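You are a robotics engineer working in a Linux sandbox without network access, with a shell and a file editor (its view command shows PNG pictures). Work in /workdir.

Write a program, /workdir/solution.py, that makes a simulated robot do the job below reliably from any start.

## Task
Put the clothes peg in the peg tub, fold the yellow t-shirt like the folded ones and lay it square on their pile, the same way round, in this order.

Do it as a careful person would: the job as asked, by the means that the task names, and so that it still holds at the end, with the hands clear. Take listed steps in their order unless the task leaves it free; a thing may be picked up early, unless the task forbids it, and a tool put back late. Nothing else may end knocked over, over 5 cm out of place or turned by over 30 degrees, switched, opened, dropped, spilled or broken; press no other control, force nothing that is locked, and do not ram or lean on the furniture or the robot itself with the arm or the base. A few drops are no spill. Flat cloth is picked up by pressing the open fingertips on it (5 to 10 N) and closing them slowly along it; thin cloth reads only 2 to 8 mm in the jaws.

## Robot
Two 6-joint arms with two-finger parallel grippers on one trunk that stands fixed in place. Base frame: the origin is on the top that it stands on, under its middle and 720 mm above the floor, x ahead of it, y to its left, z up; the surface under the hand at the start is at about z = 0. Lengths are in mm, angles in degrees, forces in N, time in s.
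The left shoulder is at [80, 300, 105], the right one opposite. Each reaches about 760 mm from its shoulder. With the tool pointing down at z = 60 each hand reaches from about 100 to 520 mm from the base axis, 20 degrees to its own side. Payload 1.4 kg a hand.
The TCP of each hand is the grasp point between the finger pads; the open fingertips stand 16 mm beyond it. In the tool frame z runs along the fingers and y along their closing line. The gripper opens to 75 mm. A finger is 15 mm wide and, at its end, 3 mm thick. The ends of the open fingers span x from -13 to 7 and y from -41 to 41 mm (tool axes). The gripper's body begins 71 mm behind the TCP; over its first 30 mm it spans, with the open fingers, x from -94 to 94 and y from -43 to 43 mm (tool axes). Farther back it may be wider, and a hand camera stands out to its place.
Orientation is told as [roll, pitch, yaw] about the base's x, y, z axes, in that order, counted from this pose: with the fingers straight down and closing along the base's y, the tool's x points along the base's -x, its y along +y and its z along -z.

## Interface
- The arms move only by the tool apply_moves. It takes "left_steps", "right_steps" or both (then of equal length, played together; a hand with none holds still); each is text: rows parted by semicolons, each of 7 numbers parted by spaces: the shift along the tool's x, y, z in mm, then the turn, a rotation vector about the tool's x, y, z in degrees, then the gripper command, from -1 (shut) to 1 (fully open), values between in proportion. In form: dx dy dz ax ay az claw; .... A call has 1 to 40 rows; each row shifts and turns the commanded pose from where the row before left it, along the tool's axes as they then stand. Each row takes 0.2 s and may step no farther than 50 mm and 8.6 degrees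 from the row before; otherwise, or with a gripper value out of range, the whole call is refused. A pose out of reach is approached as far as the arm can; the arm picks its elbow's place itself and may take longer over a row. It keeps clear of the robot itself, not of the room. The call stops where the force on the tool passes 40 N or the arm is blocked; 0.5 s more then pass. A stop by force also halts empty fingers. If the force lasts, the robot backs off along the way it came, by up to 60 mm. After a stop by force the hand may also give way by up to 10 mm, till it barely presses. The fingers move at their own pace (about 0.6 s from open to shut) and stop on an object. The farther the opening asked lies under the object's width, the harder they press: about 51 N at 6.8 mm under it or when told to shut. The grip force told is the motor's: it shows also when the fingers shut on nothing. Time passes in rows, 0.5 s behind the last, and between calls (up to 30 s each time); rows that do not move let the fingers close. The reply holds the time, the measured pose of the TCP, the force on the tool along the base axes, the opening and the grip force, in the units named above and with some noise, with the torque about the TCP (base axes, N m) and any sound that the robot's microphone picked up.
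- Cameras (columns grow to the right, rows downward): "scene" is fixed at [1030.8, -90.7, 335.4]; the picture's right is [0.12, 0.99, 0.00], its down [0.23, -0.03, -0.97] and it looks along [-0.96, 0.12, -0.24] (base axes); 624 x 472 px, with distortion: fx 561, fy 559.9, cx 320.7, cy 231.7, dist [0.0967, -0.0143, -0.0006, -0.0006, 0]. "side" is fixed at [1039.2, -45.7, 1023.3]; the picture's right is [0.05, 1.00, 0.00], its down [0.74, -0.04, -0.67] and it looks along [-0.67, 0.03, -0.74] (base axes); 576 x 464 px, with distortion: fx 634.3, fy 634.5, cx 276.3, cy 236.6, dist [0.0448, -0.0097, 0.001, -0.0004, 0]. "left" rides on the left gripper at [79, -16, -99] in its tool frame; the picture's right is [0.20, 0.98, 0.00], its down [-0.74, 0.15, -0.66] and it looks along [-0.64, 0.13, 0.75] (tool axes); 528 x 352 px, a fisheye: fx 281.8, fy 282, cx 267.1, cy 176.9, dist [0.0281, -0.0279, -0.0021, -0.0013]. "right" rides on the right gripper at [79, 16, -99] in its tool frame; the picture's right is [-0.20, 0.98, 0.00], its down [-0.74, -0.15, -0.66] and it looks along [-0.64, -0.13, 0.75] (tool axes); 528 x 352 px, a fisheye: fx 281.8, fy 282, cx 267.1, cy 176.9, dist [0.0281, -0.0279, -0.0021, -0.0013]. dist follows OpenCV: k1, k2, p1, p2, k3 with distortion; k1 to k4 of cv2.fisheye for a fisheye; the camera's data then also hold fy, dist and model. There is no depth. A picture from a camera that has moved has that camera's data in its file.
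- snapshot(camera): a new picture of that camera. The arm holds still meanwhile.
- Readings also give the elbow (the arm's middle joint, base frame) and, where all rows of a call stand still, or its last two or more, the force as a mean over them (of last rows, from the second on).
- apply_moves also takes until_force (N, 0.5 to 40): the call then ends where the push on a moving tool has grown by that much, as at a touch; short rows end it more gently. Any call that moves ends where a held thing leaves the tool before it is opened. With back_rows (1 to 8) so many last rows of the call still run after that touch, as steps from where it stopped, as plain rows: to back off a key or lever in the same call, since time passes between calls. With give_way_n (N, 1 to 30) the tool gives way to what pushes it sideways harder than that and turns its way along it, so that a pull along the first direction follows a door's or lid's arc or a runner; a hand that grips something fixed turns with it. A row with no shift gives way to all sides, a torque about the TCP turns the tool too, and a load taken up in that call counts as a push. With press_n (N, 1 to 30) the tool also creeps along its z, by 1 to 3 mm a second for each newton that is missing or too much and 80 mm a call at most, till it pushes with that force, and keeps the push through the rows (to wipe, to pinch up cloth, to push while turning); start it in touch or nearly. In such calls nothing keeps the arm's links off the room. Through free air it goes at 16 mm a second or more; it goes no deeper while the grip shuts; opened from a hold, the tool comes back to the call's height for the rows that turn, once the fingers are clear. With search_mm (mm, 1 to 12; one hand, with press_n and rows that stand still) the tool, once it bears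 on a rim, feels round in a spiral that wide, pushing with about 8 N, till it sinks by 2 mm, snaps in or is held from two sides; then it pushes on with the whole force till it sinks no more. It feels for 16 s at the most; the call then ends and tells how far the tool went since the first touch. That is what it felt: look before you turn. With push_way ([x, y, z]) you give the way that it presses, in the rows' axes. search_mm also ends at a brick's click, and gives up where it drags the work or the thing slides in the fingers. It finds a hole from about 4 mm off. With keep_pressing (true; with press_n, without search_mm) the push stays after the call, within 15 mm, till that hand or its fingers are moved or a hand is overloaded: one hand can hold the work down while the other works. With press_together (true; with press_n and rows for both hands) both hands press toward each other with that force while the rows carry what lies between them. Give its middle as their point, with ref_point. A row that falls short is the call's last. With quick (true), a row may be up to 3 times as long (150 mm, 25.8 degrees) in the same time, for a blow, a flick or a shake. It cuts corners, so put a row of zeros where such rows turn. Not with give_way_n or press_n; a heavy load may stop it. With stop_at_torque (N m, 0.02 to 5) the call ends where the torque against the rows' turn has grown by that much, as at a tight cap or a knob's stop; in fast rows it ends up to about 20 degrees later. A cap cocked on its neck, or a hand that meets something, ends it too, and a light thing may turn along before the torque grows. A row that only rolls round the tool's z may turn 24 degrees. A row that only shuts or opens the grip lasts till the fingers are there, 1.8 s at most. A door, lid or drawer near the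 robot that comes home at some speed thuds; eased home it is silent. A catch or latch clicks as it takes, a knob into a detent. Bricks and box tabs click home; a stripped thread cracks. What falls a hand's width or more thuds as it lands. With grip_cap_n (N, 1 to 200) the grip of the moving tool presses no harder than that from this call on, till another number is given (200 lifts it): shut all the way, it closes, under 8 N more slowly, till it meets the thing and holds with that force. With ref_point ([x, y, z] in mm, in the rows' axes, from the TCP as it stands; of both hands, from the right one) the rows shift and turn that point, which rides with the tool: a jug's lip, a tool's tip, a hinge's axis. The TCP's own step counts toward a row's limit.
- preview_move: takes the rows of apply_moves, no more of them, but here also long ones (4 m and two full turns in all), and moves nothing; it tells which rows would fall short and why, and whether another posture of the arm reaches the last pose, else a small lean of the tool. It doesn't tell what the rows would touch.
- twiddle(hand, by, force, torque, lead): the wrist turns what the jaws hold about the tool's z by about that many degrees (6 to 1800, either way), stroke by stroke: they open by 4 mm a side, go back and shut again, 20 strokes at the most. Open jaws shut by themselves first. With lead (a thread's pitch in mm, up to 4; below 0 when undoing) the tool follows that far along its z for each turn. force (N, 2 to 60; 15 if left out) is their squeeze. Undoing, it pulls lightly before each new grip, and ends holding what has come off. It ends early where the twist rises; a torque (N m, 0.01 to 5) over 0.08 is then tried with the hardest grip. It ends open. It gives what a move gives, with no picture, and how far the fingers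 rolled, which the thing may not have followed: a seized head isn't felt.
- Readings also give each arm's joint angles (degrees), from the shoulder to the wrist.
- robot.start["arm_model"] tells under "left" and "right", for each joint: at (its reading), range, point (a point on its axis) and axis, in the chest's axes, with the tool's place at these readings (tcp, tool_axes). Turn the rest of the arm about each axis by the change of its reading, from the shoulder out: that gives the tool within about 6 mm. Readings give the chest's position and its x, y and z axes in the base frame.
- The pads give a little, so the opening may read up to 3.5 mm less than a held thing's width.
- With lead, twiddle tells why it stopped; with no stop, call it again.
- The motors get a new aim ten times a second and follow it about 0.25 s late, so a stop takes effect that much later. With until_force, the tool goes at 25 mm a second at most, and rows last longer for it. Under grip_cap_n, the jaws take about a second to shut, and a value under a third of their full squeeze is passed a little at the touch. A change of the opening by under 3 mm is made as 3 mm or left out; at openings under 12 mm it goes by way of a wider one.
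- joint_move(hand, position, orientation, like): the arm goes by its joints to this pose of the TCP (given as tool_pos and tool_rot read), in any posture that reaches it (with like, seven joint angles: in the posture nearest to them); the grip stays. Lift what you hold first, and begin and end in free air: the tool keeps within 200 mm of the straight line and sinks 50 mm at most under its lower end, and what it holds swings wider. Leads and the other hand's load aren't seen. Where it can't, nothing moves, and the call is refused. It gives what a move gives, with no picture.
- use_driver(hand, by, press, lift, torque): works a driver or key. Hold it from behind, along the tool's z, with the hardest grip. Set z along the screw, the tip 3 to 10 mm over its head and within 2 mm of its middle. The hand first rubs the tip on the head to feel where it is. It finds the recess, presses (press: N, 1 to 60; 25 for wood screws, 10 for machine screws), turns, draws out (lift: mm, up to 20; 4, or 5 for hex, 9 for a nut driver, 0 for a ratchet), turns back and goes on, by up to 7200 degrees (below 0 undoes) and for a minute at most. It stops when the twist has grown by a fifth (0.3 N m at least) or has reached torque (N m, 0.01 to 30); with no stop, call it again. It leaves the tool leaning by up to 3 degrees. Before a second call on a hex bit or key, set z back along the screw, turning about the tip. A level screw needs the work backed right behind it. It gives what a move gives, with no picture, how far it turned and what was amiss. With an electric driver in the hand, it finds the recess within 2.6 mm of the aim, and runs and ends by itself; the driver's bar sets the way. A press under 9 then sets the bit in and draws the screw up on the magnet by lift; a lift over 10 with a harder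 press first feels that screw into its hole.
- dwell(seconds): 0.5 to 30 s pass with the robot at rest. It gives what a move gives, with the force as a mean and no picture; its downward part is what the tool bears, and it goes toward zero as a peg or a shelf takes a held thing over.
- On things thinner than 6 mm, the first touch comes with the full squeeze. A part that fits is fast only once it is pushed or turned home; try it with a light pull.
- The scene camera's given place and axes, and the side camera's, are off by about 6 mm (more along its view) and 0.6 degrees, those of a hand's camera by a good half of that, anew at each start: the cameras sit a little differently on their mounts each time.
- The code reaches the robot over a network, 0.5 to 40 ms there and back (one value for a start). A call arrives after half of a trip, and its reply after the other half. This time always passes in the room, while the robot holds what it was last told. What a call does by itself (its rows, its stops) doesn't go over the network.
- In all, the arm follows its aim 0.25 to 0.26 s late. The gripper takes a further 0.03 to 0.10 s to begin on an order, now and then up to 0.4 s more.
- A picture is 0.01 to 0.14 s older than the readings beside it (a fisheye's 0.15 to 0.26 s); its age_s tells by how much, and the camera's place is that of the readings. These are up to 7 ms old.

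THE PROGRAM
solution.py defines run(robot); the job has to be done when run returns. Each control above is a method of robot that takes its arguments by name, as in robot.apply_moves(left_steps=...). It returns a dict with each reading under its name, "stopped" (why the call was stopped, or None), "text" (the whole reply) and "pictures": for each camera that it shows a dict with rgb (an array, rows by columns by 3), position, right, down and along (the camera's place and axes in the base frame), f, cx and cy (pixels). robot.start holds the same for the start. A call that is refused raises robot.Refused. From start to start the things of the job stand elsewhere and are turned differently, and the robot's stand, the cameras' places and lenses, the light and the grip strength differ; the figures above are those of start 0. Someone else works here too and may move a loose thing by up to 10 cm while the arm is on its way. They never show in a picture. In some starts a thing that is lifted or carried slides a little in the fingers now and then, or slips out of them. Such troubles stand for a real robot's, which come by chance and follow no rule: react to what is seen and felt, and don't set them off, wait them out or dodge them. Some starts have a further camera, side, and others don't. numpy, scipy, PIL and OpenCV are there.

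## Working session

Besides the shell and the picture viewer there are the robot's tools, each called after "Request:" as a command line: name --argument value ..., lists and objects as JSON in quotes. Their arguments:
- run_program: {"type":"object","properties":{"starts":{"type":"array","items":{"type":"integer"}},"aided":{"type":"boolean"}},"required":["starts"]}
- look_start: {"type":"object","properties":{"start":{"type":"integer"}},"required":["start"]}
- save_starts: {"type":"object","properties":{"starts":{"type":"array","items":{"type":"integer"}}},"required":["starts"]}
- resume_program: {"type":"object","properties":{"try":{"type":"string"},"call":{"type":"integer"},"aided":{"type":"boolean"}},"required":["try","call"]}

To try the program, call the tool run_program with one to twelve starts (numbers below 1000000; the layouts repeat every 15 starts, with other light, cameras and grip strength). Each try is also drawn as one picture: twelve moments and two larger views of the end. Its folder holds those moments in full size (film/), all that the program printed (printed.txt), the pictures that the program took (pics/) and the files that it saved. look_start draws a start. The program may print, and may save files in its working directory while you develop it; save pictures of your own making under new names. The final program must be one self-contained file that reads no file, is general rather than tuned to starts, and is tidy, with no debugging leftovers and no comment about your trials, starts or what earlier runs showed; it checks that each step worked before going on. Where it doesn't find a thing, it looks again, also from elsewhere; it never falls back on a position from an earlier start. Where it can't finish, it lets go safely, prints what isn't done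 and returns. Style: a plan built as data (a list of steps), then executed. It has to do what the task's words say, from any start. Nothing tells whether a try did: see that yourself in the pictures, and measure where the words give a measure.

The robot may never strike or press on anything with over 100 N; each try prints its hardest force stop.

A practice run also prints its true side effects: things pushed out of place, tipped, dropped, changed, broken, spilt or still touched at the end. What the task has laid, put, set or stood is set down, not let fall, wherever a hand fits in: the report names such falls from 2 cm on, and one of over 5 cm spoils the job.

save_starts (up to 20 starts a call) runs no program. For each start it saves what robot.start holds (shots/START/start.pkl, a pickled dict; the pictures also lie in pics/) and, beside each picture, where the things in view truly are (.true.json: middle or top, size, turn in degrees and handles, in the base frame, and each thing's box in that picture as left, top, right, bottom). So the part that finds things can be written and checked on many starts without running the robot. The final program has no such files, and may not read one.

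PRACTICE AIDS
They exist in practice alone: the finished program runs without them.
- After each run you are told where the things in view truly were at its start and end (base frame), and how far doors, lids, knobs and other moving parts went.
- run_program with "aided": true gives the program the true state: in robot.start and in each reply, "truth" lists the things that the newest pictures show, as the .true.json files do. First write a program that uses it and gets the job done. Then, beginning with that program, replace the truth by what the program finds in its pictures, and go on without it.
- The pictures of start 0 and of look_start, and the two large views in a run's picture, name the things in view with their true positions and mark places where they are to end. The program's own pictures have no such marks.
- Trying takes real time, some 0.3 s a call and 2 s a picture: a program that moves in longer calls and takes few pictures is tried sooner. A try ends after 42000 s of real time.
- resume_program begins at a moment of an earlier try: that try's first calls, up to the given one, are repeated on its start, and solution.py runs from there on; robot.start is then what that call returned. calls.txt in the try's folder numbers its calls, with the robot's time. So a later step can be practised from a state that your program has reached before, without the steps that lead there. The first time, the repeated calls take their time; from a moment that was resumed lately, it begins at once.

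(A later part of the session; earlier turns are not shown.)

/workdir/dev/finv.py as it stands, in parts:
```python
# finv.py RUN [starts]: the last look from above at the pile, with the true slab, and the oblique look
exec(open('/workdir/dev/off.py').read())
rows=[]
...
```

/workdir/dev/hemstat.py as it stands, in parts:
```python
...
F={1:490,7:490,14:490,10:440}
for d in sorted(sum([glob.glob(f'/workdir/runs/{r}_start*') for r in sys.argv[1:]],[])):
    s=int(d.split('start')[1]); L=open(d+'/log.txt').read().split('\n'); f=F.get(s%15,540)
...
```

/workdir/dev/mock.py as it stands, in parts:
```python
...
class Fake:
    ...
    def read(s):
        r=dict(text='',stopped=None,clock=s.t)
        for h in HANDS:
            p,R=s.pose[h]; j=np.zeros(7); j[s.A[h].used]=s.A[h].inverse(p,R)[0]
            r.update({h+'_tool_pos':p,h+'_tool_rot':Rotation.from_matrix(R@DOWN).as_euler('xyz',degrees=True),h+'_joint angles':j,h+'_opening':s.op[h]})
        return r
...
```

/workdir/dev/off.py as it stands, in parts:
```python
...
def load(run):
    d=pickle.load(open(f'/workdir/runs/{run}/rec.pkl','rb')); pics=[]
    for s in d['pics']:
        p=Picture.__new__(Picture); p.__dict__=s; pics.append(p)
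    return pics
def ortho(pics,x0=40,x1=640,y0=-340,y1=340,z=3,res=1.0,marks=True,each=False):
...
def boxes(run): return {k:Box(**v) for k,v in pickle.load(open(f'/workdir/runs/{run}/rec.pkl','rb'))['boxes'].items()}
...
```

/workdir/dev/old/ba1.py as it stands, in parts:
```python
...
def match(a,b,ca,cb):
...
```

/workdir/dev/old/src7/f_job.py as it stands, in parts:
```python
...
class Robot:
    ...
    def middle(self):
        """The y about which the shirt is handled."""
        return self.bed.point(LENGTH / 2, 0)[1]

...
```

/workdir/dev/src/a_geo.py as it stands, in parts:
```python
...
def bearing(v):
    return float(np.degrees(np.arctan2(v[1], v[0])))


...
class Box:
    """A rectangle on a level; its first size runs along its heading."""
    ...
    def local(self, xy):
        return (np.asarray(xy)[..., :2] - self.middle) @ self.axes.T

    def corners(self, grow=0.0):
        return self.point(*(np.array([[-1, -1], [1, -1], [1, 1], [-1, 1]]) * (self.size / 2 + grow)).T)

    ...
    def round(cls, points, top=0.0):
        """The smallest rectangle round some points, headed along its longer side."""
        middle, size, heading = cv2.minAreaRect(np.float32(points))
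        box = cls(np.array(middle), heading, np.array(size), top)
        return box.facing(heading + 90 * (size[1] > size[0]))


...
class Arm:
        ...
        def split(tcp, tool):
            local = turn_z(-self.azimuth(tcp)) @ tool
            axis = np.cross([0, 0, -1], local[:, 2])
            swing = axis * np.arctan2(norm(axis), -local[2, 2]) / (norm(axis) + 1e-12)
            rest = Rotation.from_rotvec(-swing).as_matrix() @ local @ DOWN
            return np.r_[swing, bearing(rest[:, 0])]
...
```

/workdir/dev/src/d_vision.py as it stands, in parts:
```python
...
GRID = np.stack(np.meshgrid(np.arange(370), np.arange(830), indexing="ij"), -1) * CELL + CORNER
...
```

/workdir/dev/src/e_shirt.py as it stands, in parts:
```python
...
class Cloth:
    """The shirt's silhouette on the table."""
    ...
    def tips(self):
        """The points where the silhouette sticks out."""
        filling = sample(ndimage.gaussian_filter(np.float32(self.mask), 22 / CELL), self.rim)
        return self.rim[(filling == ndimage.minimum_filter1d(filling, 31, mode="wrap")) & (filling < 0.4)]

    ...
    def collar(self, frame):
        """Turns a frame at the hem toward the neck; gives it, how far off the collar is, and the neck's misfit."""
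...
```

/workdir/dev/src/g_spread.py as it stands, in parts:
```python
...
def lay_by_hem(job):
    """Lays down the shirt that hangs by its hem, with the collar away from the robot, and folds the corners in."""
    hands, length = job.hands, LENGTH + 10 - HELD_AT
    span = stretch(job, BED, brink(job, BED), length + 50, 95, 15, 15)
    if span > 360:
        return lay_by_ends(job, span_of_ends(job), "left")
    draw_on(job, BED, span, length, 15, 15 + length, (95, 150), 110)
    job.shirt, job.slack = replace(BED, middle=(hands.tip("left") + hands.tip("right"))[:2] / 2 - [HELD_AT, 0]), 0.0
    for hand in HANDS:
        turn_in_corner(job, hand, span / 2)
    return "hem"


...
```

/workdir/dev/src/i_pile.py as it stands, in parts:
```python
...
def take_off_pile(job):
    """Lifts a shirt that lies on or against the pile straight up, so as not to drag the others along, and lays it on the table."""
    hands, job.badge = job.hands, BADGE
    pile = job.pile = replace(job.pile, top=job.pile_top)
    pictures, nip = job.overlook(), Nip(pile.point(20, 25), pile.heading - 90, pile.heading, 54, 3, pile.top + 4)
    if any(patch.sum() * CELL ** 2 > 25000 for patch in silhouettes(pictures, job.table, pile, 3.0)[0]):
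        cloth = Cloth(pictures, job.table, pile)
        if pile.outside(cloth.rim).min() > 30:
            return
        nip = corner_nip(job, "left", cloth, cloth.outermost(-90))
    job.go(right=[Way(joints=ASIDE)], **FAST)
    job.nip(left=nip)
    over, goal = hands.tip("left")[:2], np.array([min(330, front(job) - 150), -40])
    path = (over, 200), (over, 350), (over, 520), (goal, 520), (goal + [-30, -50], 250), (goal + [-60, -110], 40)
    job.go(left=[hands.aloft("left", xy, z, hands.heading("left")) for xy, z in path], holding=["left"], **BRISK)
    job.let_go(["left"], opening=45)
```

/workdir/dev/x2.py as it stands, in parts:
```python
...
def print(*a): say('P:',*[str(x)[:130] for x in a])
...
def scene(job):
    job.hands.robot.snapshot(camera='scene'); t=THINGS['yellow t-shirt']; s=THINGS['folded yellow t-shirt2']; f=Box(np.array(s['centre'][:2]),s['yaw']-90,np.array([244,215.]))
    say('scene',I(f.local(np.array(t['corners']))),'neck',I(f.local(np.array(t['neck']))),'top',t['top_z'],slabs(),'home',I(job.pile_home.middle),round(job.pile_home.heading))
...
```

View /workdir/view/a.png

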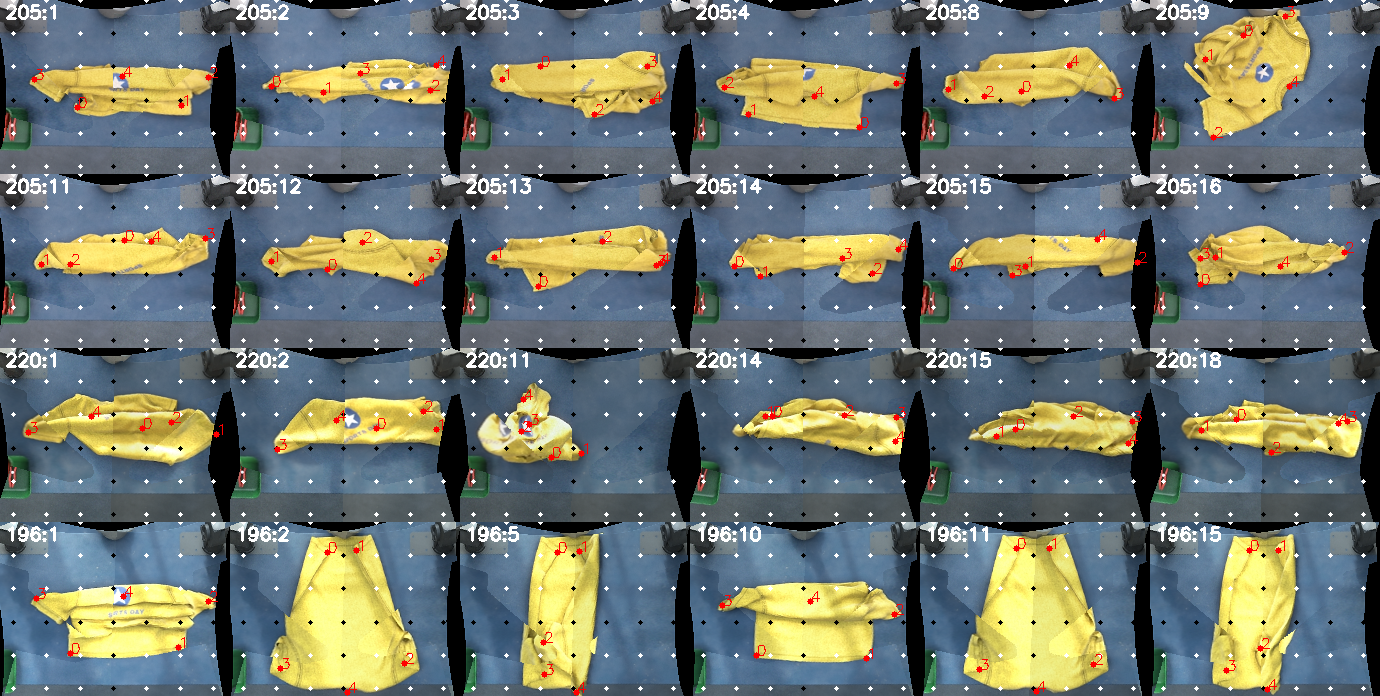

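```bash
cd /workdir; for s in 196 202 209 217; do echo "--$s"; grep -E '^neck|^== fold|^pack' runs/075_start$s/log.txt | cut -c1-62 | sed 's/^neck //; s/deg//' | tr '\n' ';' | cut -c1-1100; echo; done; python3 dev/sum2.py 070 | cut -c1-110 | grep -v '^  '
```

```text
--196
2.0 462 sd4.7 1 w [-232,214] foot 12;== fold_sides;-7.0 480 sd4.2 1 w [-167,277] foot 7;-10.2 486 sd4.0 0 w [-165,117] foot 6;-8.2 484 sd6.3 0 w [-109,112] foot 6;== fold_in_half;-8.5 484 sd6.2 0 w [-109,112] foot 6;pack [273,-21] -5 [209,214] out [-12,16] badge [-9,51] under 2;6.5 352 sd3.7 0 w [-246,130] foot -12;1.8 463 sd4.7 1 w [-222,211] foot 11;== fold_sides;-0.2 480 sd4.5 1 w [-208,225] foot 11;-6.5 483 sd4.8 1 w [-157,160] foot 8;-10.2 481 sd4.9 0 w [-153,120] foot 6;-7.5 482 sd5.2 0 w [-111,119] foot 9;== fold_in_half;-7.5 482 sd5.2 0 w [-112,118] foot 9;pack [269,-16] -7 [220,233] out [-19,24] badge [2,35] under 20;-10.2 472 sd3.2 0 w [-209,207] foot 1;

--202
1.8 468 sd4.3 1 w [-224,223] foot 15;== fold_sides;1.5 481 sd4.1 1 w [-222,221] foot 20;-9.0 483 sd4.8 0 w [-220,115] foot 20;2.8 469 sd22.2 0 w [-128,117] foot 21;2.8 472 sd19.7 0 w [-135,114] foot 21;2.8 474 sd17.4 0 w [-114,115] foot 21;== fold_in_half;2.8 474 sd17.4 0 w [-116,114] foot 21;pack [261,15] 2 [243,213] out [-32,14] badge [5,-8] under 201 ;

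--209
2.2 468 sd4.8 1 w [-224,217] foot 7;== fold_sides;3.0 481 sd4.8 1 w [-229,212] foot 12;3.2 482 sd4.7 1 w [-231,114] foot 13;2.0 482 sd5.8 0 w [-107,114] foot 14;== fold_in_half;2.2 481 sd5.9 0 w [-107,114] foot 12;pack [269,8] 9 [229,221] out [-14,17] badge [2,-15] under 201 ;2.0 469 sd3.7 1 w [-222,254] foot 5;== fold_sides;1.8 479 sd3.6 1 w [-222,253] foot 10;2.0 481 sd3.4 1 w [-222,108] foot 11;1.8 488 sd3.7 1 w [-102,110] foot 16;== fold_in_half;1.8 476 sd3.5 1 w [-100,110] foot 15;pack [267,5] 3 [224,214] out [-16,5] badge [21,4] under 202 ow;-5.5 465 sd4.3 1 w [-166,269] foot 14;-6.8 469 sd4.7 1 w [-183,284] foot 6;== fold_sides;-7.0 480 sd4.6 1 w [-181,286] foot 11;-5.8 486 sd3.2 1 w [-195,98] foot 8;-5.8 482 sd3.1 1 w [-122,96] foot 11;-6.0 483 sd3.2 1 w [-116,97] foot 12;== fold_in_half;-6.0 484 sd3.2 1 w [-117,97] foot 11;pack [272,-9] -4 [213,220] out [-13,28] badge [-5,47] under 20;

--217
3.2 457 sd3.8 1 w [-268,177] foot 5;-8.0 461 sd2.3 1 w [-198,262] foot -6;== fold_sides;-8.0 480 sd2.1 1 w [-196,258] foot -1;-8.0 477 sd2.0 1 w [-196,104] foot 10;-7.8 483 sd6.0 0 w [-120,103] foot 15;== fold_in_half;-7.5 483 sd6.8 0 w [-120,103] foot 15;pack [237,-42] -11 [231,229] out [-22,15] badge [49,-3] under ;-9.2 468 sd5.1 0 w [-243,225] foot -4;5.5 467 sd2.5 1 w [-263,207] foot 4;== fold_sides;5.5 481 sd2.4 1 w [-263,205] foot 7;4.2 482 sd4.7 1 w [-253,126] foot 10;4.2 484 sd5.0 0 w [-251,114] foot 11;4.8 474 sd11.5 0 w [-96,120] foot 4;== fold_in_half;4.5 476 sd8.8 0 w [-98,118] foot 4;pack [276,20] 7 [218,209] out [-11,11] badge [19,2] under 214 ;

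180 L0 0:- s529 1:Efh s325 n(-3.8,488,2.4) #fold 
181 L1 0:- s527 1:E s536 2:Eh s292 n(-3.8,478,1.6) #fold 
182 L2 0:- s531 1:E s531 2:Eh s335 n(-2.5,485,1.2) #fold 
183 L3 0:- s558 1:E s527 2:Eh s341 n(-1.8,484,1.3) #fold 
184 L4 0:- s520 1:E s356 s341 n(-7.2,473,1.2) #fold 
185 L5 0:- s529 1:Efh s317 n(-5.2,470,1.1) #fold 
187 L7 0:- s562 1:Efh s311 n(-3.8,431,1.2) 2:H s489 3:Eh s304 n(-3.0,445,1.0) 4:H s473 5:Eh s307 n(-2.5,393,1.
190 L10 0:- s508 1:Eh s323 n(2.0,483,4.7) #fold !fold_inw-slip <a move was cut short (stopped in row 4 (ri> n(
191 L11 0:- s519 1:Efh s321 !draw_on-reach n(-8.0,469,1.6) #fold !fold_inw-reach <a move was cut short (out of
192 L12 0:- s530 1:Efh s306 n(-5.0,453,1.3) #fold 
193 L13 0:- s525 1:Eh s325 n(-7.5,459,1.2) #fold !fold_inw-slip <a move was cut short (stopped in row 4 (ri> n
194 L14 0:- s542 1:Efh s303 n(-4.5,464,2.2) #fold 
```

```bash
cd /workdir; cat dev/src/d_vision.py | sed -n 1,110p; sed -n '/^class Picture/,/^class \|^def /p' dev/src/a_geo.py dev/src/c_calib.py | head -80
```

```text
# ---------------------------------------------------------------- seeing the table

CELL = 2.0
CORNER = np.array([-80.0, -760.0])
GRID = np.stack(np.meshgrid(np.arange(370), np.arange(830), indexing="ij"), -1) * CELL + CORNER
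PEG_HEIGHT, TUB_HEIGHT = 17.0, 50.0


def to_cells(xy):
    return (np.asarray(xy) - CORNER) / CELL


def sample(grid_values, xy):
    cells = np.moveaxis(to_cells(xy), -1, 0)
    return ndimage.map_coordinates(np.float32(grid_values), cells.reshape(2, -1), order=1, mode="nearest").reshape(cells.shape[1:])


def channels(rgb):
    return np.moveaxis(cv2.GaussianBlur(np.float32(rgb), (0, 0), 0.7), -1, 0)


def yellowness(rgb):
    red, green, blue = channels(rgb)
    return (np.minimum(red, green) - blue) / (np.maximum(red, green) + blue + 20)


def redness(rgb):
    red, green, blue = channels(rgb)
    return (red - green - np.maximum(green - blue, 0)) / (red + green + 20)


def greenness(rgb):
    red, green, blue = channels(rgb)
    return (green - np.maximum(red, blue)) / (green + np.maximum(red, blue) + 20)


def blueness(rgb):
    red, _, blue = channels(rgb)
    return (blue - red) / (blue + red + 20)


def table_coloured(rgb):
    return (blueness(rgb) > 0.14) & (greenness(rgb) < 0.02)


YELLOW, RED, GREEN = (yellowness, 0.13), (redness, 0.04), (greenness, 0.07)


def from_above(picture, values, z=0.0, steepest=0.5, grid=GRID):
    """A picture's values laid on a level, and where that level is in view."""
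    points = np.dstack([grid, np.broadcast_to(z, grid.shape[:2])])
    pixels = np.float32(picture.project(points))
    seen = cv2.remap(np.float32(picture.free), pixels, None, cv2.INTER_LINEAR) > 0.99
    seen &= picture.position[2] - z > steepest * np.linalg.norm(points - picture.position, axis=-1)
    return cv2.remap(np.float32(values), pixels, None, cv2.INTER_LINEAR), seen


def filled(corners):
    cells = np.int32(np.round(8 * to_cells(corners)[:, ::-1]))
    return cv2.fillPoly(np.zeros(GRID.shape[:2], np.uint8), [cells], 1, shift=3) > 0


def hidden_by(box, eye):
    """The part of the table that a box covers, as seen from a place."""
    foot = box.corners(8)
    corners = np.r_[foot, eye[:2] + (foot - eye[:2]) * eye[2] / max(eye[2] - box.top, 20)]
    return filled(cv2.convexHull(np.float32(corners))[:, 0])


def coloured(pictures, colour, z, beside=None):
    """Where a colour lies on a level: some picture shows it and none the bare table. Also where the table is bare."""
    measure, limit = colour
    shown, bare = np.zeros((2, *GRID.shape[:2]), bool)
    for picture in pictures:
        values, seen = from_above(picture, np.dstack([measure(picture.rgb), table_coloured(picture.rgb)]), z)
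        if beside:
            seen &= ~hidden_by(beside, picture.position)
        shown |= seen & (values[..., 0] > limit)
        bare |= seen & (values[..., 0] <= limit) & (ndimage.maximum_filter(values[..., 1], 7) > 0.5)
    return shown & ~bare, bare


def disc(radius):
    width = 2 * int(radius / CELL) + 1
    return cv2.getStructuringElement(cv2.MORPH_ELLIPSE, (width, width))


def patches(mask, least):
    """The mask's connected parts of at least this area, holes filled, largest first."""
    labels, count = ndimage.label(ndimage.binary_fill_holes(mask))
    areas = np.bincount(labels.ravel(), minlength=count + 1)[1:] * CELL ** 2
    return [labels == index + 1 for index in np.argsort(-areas) if areas[index] >= least]


def find_table(pictures):
    """The rectangle that holds the most blue and yellow, and the least of anything else."""
    votes = np.zeros(GRID.shape[:2])
    paler = np.interp(GRID[..., 1], [400, 600], [0.063, 0.125])  # the wall on the left throws light on the table
    for picture in pictures:
        values, seen = from_above(picture, np.dstack([blueness(picture.rgb), yellowness(picture.rgb)]))
        near = seen & (np.abs(GRID - [260, 0]) < [140, 330]).all(-1) & (values[..., 0] > 0.1)
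        if near.sum() > 1000:
            blue = np.clip((values[..., 0] - np.median(values[near, 0]) + paler) / 0.03, -1, 1)
            votes += seen * np.where(values[..., 1] > YELLOW[1], 0.7, blue)
    points, votes = GRID[GRID[..., 0] > 150], np.clip(votes, -1, 1)[GRID[..., 0] > 150]

    def reach(values, weights):
        order = np.argsort(values)
class Picture:
    """A picture with its camera's place, axes and lens."""

    def __init__(self, data):
        self.rgb = np.asarray(data["rgb"])
        self.position = np.array(data["position"], float)
        self.axes = np.array([data["right"], data["down"], data["along"]], float)
        self.focal = np.array([data["f"], data.get("fy", data["f"])])
        self.centre = np.array([data["cx"], data["cy"]])
        self.dist = np.r_[data.get("dist", []), np.zeros(5)][:4]

    def correct(self, error):
        self.position = self.position + error[:3]
        self.axes = self.axes @ Rotation.from_rotvec(error[3:]).as_matrix().T

    def stretch(self, angle):
        return 1 + np.polyval(np.r_[self.dist[::-1], 0], angle * angle)

    def project(self, points):
        d = (np.asarray(points, float) - self.position) @ self.axes.T
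        radius = np.hypot(d[..., 0], d[..., 1]) + 1e-9
        angle = np.arctan2(radius, d[..., 2])
        pixels = d[..., :2] * (angle * self.stretch(angle) / radius)[..., None] * self.focal + self.centre
        pixels[angle > 1.08] = -100
        return pixels

    def rays(self, pixels):
        xy = (np.asarray(pixels, float) - self.centre) / self.focal
        radius = angle = np.linalg.norm(xy, axis=-1) + 1e-9
        for _ in range(8):
            angle = radius / self.stretch(angle)
        local = np.concatenate([xy * (np.sin(angle) / radius)[..., None], np.cos(angle)[..., None]], -1)
        return local @ self.axes

    def on_level(self, pixels, z):
        rays = self.rays(pixels)
        return (self.position + rays * ((z - self.position[2]) / rays[..., 2:]))[..., :2]


# ---------------------------------------------------------------- the arms

class Arm:
```

```bash
cd /workdir; cat dev/off.py | head -60; cat dev/gripstat.py | head -30; grep -h ONPILE runs/075_start209/log.txt runs/075_start220/log.txt | cut -c1-230; python3 - <<'EOF'
import cv2,glob,numpy as np,re
ims=[]
for s in 209,220:
    d=f'/workdir/runs/075_start{s}/pics/'
    f=sorted(glob.glob(d+'*scene.png'))[0]; n=int(f.split('/')[-1][:3])
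    l=[x for x in sorted(glob.glob(d+'*left.png')) if int(x.split('/')[-1][:3])<n][-1]
    r=[x for x in sorted(glob.glob(d+'*right.png')) if int(x.split('/')[-1][:3])>n][0]
    ims+=[cv2.imread(l)[:300,20:370],cv2.imread(r)[:300,20:370]]
cv2.imwrite('/workdir/view/a.png',np.hstack(ims))
EOF
```

```text
import glob,pickle,sys,os
exec(''.join(open(f).read() for f in sorted(glob.glob('/workdir/dev/src/*.py'))))
def load(run):
    d=pickle.load(open(f'/workdir/runs/{run}/rec.pkl','rb')); pics=[]
    for s in d['pics']:
        p=Picture.__new__(Picture); p.__dict__=s; pics.append(p)
    return pics
def ortho(pics,x0=40,x1=640,y0=-340,y1=340,z=3,res=1.0,marks=True,each=False):
    X,Y=np.meshgrid(np.arange(x0,x1,res),np.arange(y0,y1,res),indexing='ij'); P=np.dstack([X,Y,np.full(X.shape,z)])
    out=np.zeros((*X.shape,3),np.uint8); best=np.full(X.shape,1e9)
    for p in pics:
        px=np.float32(p.project(P)); s=cv2.remap(np.float32(p.free),px,None,cv2.INTER_LINEAR)>.99
        d=np.linalg.norm(P-p.position,axis=-1); d=d*d/(p.position[2]-z); s&=d<best; best[s]=d[s]
        out[s]=cv2.remap(p.rgb,px,None,cv2.INTER_CUBIC)[s]
    im=out[...,::-1].copy(); c=lambda q:(int((q[1]-y0)/res),int((q[0]-x0)/res))
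    for x in range(0,701,100):
        for y in range(-700,801,100): cv2.circle(im,c((x,y)),2,(255,255,255) if x!=300 and y else (0,0,0),-1)
    t=getattr(pics[-1],'truth',{}).get('yellow t-shirt')
    if t and marks:
        for i,q in enumerate(t['own_corners']+[t['neck']]): cv2.circle(im,c(q),3,(0,0,255),-1); cv2.putText(im,str(i),c(q),0,.5,(0,0,255))
    return im
def groups_of(p):
    G=[]
    for q in p:
        if G and q.call==G[-1][-1].call+1: G[-1].append(q)
        else: G.append([q])
    return G
def boxes(run): return {k:Box(**v) for k,v in pickle.load(open(f'/workdir/runs/{run}/rec.pkl','rb'))['boxes'].items()}
I=lambda v:np.round(v).astype(int).tolist()
def draw(im,pts,x0,y0,res,col,closed=True): cv2.polylines(im,[np.int32(np.c_[(pts[:,1]-y0)/res,(pts[:,0]-x0)/res])],closed,col,1)
def arms_of(run):
    st=pickle.load(open(sorted(glob.glob(f'/workdir/runs/{run}/state_*'))[0],'rb')); A={h:Arm(st['start']['arm_model'][h],np.array(st['start']['chest position'])) for h in HANDS}
    for h in HANDS: A[h].errors=st['errors'][h]
    return A
import sys,re,glob,ast,numpy as np
for d in sorted(sum([glob.glob(f'/workdir/runs/{r}') for r in sys.argv[1:]],[])):
    s=d.split('/')[-1]; L=open(d+'/log.txt').read().split('\n'); out=[]
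    for i,l in enumerate(L):
        if l.startswith('fit'): out.append('| '+l.split()[1][0])
        if l.startswith('span') and ' T ' in L[i-1]:
            st=L[i-1]; T=np.array(ast.literal_eval(st.split(' T ')[1])); h=[np.array(ast.literal_eval(x)) for x in re.findall(r'\|[lr] (\[.*?\])e',st)]; op=re.findall(r'op(\S+)',st)[-2:]
            out.append('('+' '.join(f"{'hHsSn'[np.linalg.norm(T-x,axis=1).argmin()]}{int(np.linalg.norm(T-x,axis=1).min())}/{o}" for x,o in zip(h,op))+f' {l[5:]})')
    print(s,' '.join(out))
ONPILE rim [-125,-111] [152,123] out 37 rect [13,4] 3 [249,220] badge [13,10] was [21,5] |true [[-94,-108],[120,-97],[95,120],[-105,103]] neck [-113,1] top 104.0 slab [0,1] 1
ONPILE rim [-122,-135] [124,117] out 32 rect [4,-7] 6 [230,232] badge [35,0] was [29,1] |true [[-103,-114],[116,-113],[110,108],[-124,70]] neck [-95,6] top 96.0 slab [-4,1] 1Traceback (most recent call last):
  File "<stdin>", line 6, in <module>
IndexError: list index out of range
```

View /workdir/view/a.png

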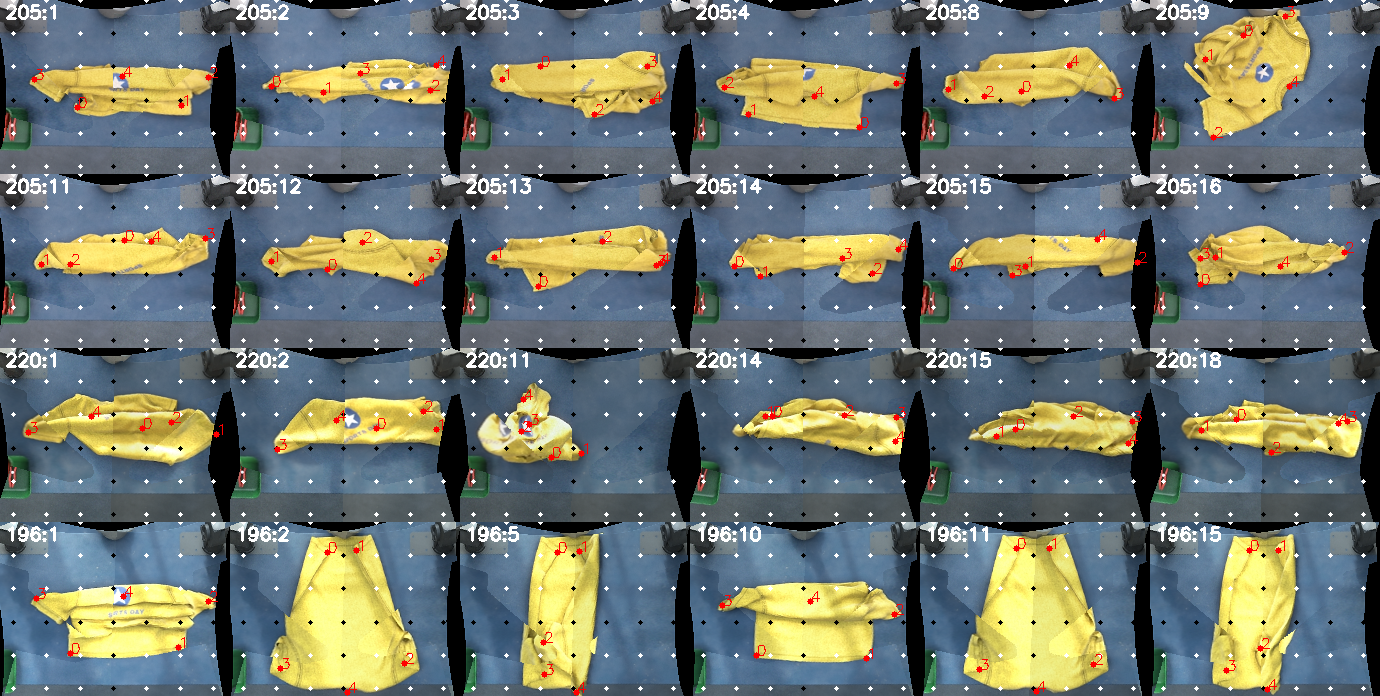

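```bash
cd /workdir; cat > /tmp/c1.py <<'EOF'
exec(open('/workdir/dev/off.py').read())
import re
ims=[]
for s in 209,220:
    d=f'075_start{s}'; P=load(d); L=open(f'/workdir/runs/{d}/log.txt').read().split('\n')
    i=[k for k,l in enumerate(L) if l.startswith('ONPILE')][0]; n=int(re.match(r'\[(\d+)',L[i-1])[1])
    Q=[p for p in P if p.call>n][:2]
    c=Q[0].truth['yellow t-shirt']['centre']
    ims+=[ortho(Q[:1],c[0]-180,c[0]+180,c[1]-170,c[1]+170,z=80,res=1.15,marks=False),Q[1].rgb[:314,50:450,::-1]]
h=min(x.shape[0] for x in ims); cv2.imwrite('/workdir/view/a.png',np.hstack([x[:h] for x in ims]))
EOF
python3 /tmp/c1.py; cat > dev/headstat.py <<'EOF'
# heading estimators after hem lays against the true neck
exec(open('/workdir/dev/off.py').read())
import re,ast
rows=[]
for d in sorted(sum([glob.glob(f'/workdir/runs/{r}_start*') for r in sys.argv[1:]],[])):
    d=d.split('/')[-1]; L=open(f'/workdir/runs/{d}/log.txt').read().split('\n'); P=load(d); B=boxes(d); hem=None
    for i,l in enumerate(L):
        if ' draw_on ' in l: tips=np.array([ast.literal_eval(x) for x in re.findall(r'\|[lr] (\[.*?\])e',l)])
        if ' turn_in_corner ' in l: hem=tips.mean(0)[:2]-[25,0]
        if ' overlook ' in l and hem is not None:
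            n=int(re.match(r'\[(\d+)',l)[1]); Q=[p for p in P if p.call>n][:2]
            try: c=Cloth(Q,B['table'],replace(B['pile'],middle=np.array([300,560.])))
            except Exception: hem=None; continue
            f=Box(hem,0.,np.zeros(2)); hem=None; t=Q[0].truth['yellow t-shirt']; nk=np.array(t['neck'][:2])
            true=bearing(nk-f.middle); _,col,sd=r=c.collar(f)
            pts=f.local(GRID[c.mask]); end=np.interp(0,*B['table'].corners()[1:3].T[::-1])-f.middle[0]
            def cen(a,b): q=pts[(pts[:,0]>a)&(pts[:,0]<b)]; return bearing(q.mean(0)) if len(q) else 99
            if f.local(nk)[0]>360 and abs(true)<15: rows.append([end,true,r[0].heading-true,sd,cen(0,999)-true,cen(150,999)-true,cen(180,240)-true,cen(240,end-10)-true,cen(330,end-10)-true])
rows=np.array(rows); np.set_printoptions(precision=1,suppress=True,linewidth=200)
print(len(rows),'mean',rows.mean(0),'\nrms',np.sqrt((rows**2).mean(0)),'\nmax',np.abs(rows).max(0))
print('neck by sd',[(a,round(float(np.sqrt((rows[(rows[:,3]>a)&(rows[:,3]<=b),2]**2).mean())),1)) for a,b in ((0,2),(2,3),(3,4),(4,9))])
EOF
python3 dev/headstat.py 070 075; python3 dev/gripstat.py '075_start19*' 075_start206 075_start217| cut -c1-330
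```

```text
47 mean [461.8  -1.1  -0.6   2.6   0.9   1.    0.2   1.1   1.1] 
rms [462.7   4.8   6.2   2.9   2.4   2.4   2.1   2.7   3.6] 
max [493.5  13.9  21.9   5.1   7.9   7.8   8.3   8.5  12.8]
neck by sd [(0, 0.6), (2, 0.5), (3, 15.2), (4, 6.4)]
075_start195 | N (s13/2.6 S12/2.2 525) | e (H11/3.2 h12/2.6 319) | N (s79/4.8 S191/1.6 415) (s77/3.2 h31/2.6 508) | e (s89/2.9 H14/1.9 450) (n20/2.6 H16/1.9 543) | e (n56/1.9 h6/1.6 478) | e (H54/2.2 h71/1.6 282) (H49/2.2 n50/2.6 523) | e (H22/3.5 h45/1.9 364) (H23/2.9 h43/1.9 345) | h (s30/4.8 S7/2.6 508) | e (H16/2.6 h11/1.9 3
075_start196 | N (s2/2.3 S8/2.3 540) | e (H15/2.3 h6/2.0 342) | N (H58/2.9 h185/1.4 350) (H68/2.9 S45/2.3 461) | e (H12/2.9 h156/2.0 290) | h (s21/2.0 S9/2.9 549) | e (H18/2.3 h9/2.3 323) | N (s31/2.3 S169/1.7 429) (s31/2.3 h138/2.6 437) | e (H20/2.3 h6/1.7 306) | h (s31/4.9 S13/3.8 438) (s23/3.2 h13/2.0 571) | e (s114/4.6 S11/3
075_start199 | N (s18/2.3 S6/3.2 532) | e (H17/4.4 h12/2.5 333)
075_start206 | N (s34/4.2 S4/3.2 507) | e (H14/2.8 h49/3.2 307) | h (s12/2.5 S45/4.5 471) | e (H18/2.8 h43/2.2 310) | h (s14/2.5 S33/4.5 448) (s14/2.2 h9/2.0 594) | e (s75/7.2 S8/2.2 404) (s28/2.2 S9/2.0 550) | e (H9/4.0 h8/2.0 338)
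075_start217 | N (H74/2.5 S7/3.1 514) | e | e (H107/2.8 S19/3.1 486) | e (H9/5.6 h7/2.2 285) (s18/2.5 h7/1.7 372) | e (H17/2.0 h23/2.5 342) (H14/1.7 h37/2.2 343) | h (s17/2.5 S25/2.5 465) | e (H17/2.8 h49/2.5 297) | N (s35/2.8 S171/4.5 426) (s34/2.5 h17/3.6 531) | e (s71/1.7 S11/2.2 490) | e (H5/3.9 h15/2.2 333) | h (s25/5.0 S17
```

View /workdir/view/a.png

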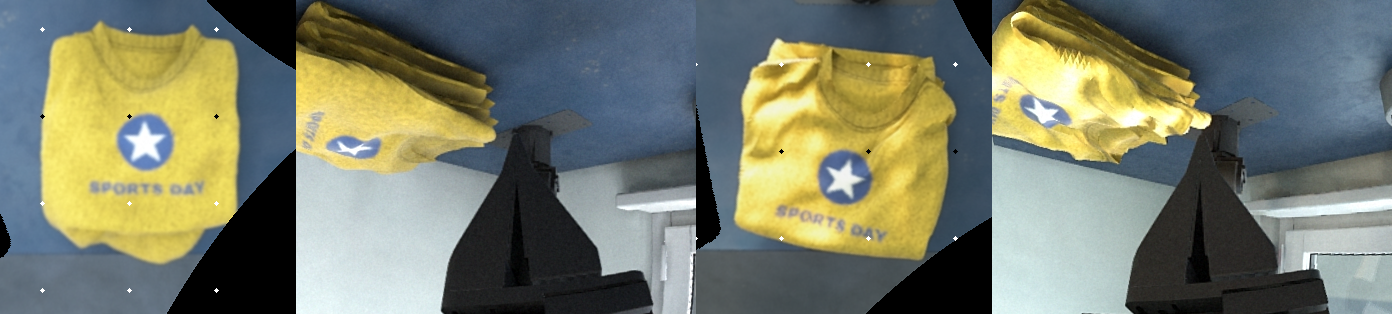

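```bash
cd /workdir; cat >> dev/headstat.py <<'EOF'
g=rows[np.abs(rows[:,1])<9]
for k in range(4,9):
    x=g[:,k]+g[:,1]; a=np.polyfit(x,g[:,1],1); print(k,len(g),np.round(a,2),round(float(np.std(np.polyval(a,x)-g[:,1])),2),round(float(np.std(g[:,k])),2))
EOF
python3 dev/headstat.py 070 075 | tail -5; python3 - <<'EOF'
import pickle
s=pickle.load(open('/workdir/shots/3/start.pkl','rb'))
for k,p in s['pictures'].items(): print(k,{a:b for a,b in p.items() if a in('model','dist','fy','age_s')})
EOF
sed -n '/^def at_height/,/^def /p;/^class Box/,/^class Picture/p' dev/src/a_geo.py; sed -n 1,30p dev/src/a_geo.py
```

```text
4 45 [ 1.3 -0.6] 1.76 1.98
5 45 [ 1.4 -0.8] 1.61 1.89
6 45 [ 0.8 -0.2] 2.04 2.14
7 45 [ 1.4 -0.9] 1.78 2.07
8 45 [ 1.8 -0.6] 2.24 2.66
scene {'fy': 523.6, 'dist': array([ 0.0967, -0.0143, -0.0006, -0.0006,  0.    ]), 'model': 'radial', 'age_s': 0.105}
right {'fy': 282.0, 'dist': array([ 0.0281, -0.0279, -0.0021, -0.0013]), 'model': 'fisheye', 'age_s': 0.164}
left {'fy': 282.0, 'dist': array([ 0.0281, -0.0279, -0.0021, -0.0013]), 'model': 'fisheye', 'age_s': 0.236}
side {'fy': 634.5, 'dist': array([ 0.0448, -0.0097,  0.001 , -0.0004,  0.    ]), 'model': 'radial', 'age_s': 0.106}
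def at_height(xy, z):
    return np.array([xy[0], xy[1], z], float)


def tool_axes(heading, tilt=0.0, lean=0.0, roll=0.0):
class Box:
    """A rectangle on a level; its first size runs along its heading."""
    middle: np.ndarray
    heading: float
    size: np.ndarray
    top: float = 0.0

    @property
    def axes(self):
        return np.array([unit(self.heading), unit(self.heading + 90)])

    def point(self, along, across):
        return self.middle + np.stack(np.broadcast_arrays(along, across), -1) @ self.axes

    def local(self, xy):
        return (np.asarray(xy)[..., :2] - self.middle) @ self.axes.T

    def corners(self, grow=0.0):
        return self.point(*(np.array([[-1, -1], [1, -1], [1, 1], [-1, 1]]) * (self.size / 2 + grow)).T)

    def outside(self, xy):
        """How far points lie outside; below zero they are inside."""
        beyond = np.abs(self.local(xy)) - self.size / 2
        return np.linalg.norm(np.maximum(beyond, 0), axis=-1) + np.minimum(beyond.max(-1), 0)

    def facing(self, heading, period=90):
        """The same rectangle, with the heading nearest to the given one."""
        turned = heading + wrap(self.heading - heading, period)
        swapped = round((turned - self.heading) / 90) % 2
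        return replace(self, heading=turned, size=self.size[::-1] if swapped else self.size)

    @classmethod
    def round(cls, points, top=0.0):
        """The smallest rectangle round some points, headed along its longer side."""
        middle, size, heading = cv2.minAreaRect(np.float32(points))
        box = cls(np.array(middle), heading, np.array(size), top)
        return box.facing(heading + 90 * (size[1] > size[0]))


class Picture:
"""Put the clothes peg in its tub, then fold the yellow t-shirt and lay it on the pile."""
import re
from dataclasses import dataclass, replace
from itertools import permutations, product

import cv2
import numpy as np
from scipy import ndimage, optimize
from scipy.spatial import cKDTree
from scipy.spatial.transform import Rotation

HANDS = ("left", "right")
DOWN = np.diag([-1.0, 1.0, -1.0])  # tool axes with the fingers down, closing along y
TIP = np.array([-3.0, 0.0, 16.0])  # middle of the fingertips in the tool frame
OPEN, SHUT = 75.0, 11.0
BEHIND = -70.0  # the elbows stay ahead of this
MARGIN = 3.0  # degrees that the joints keep from their limits


class Trouble(Exception):
    """A step did not work."""


# ---------------------------------------------------------------- geometry

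def unit(degrees):
    return np.array([np.cos(np.radians(degrees)), np.sin(np.radians(degrees))])


def bearing(v):
```

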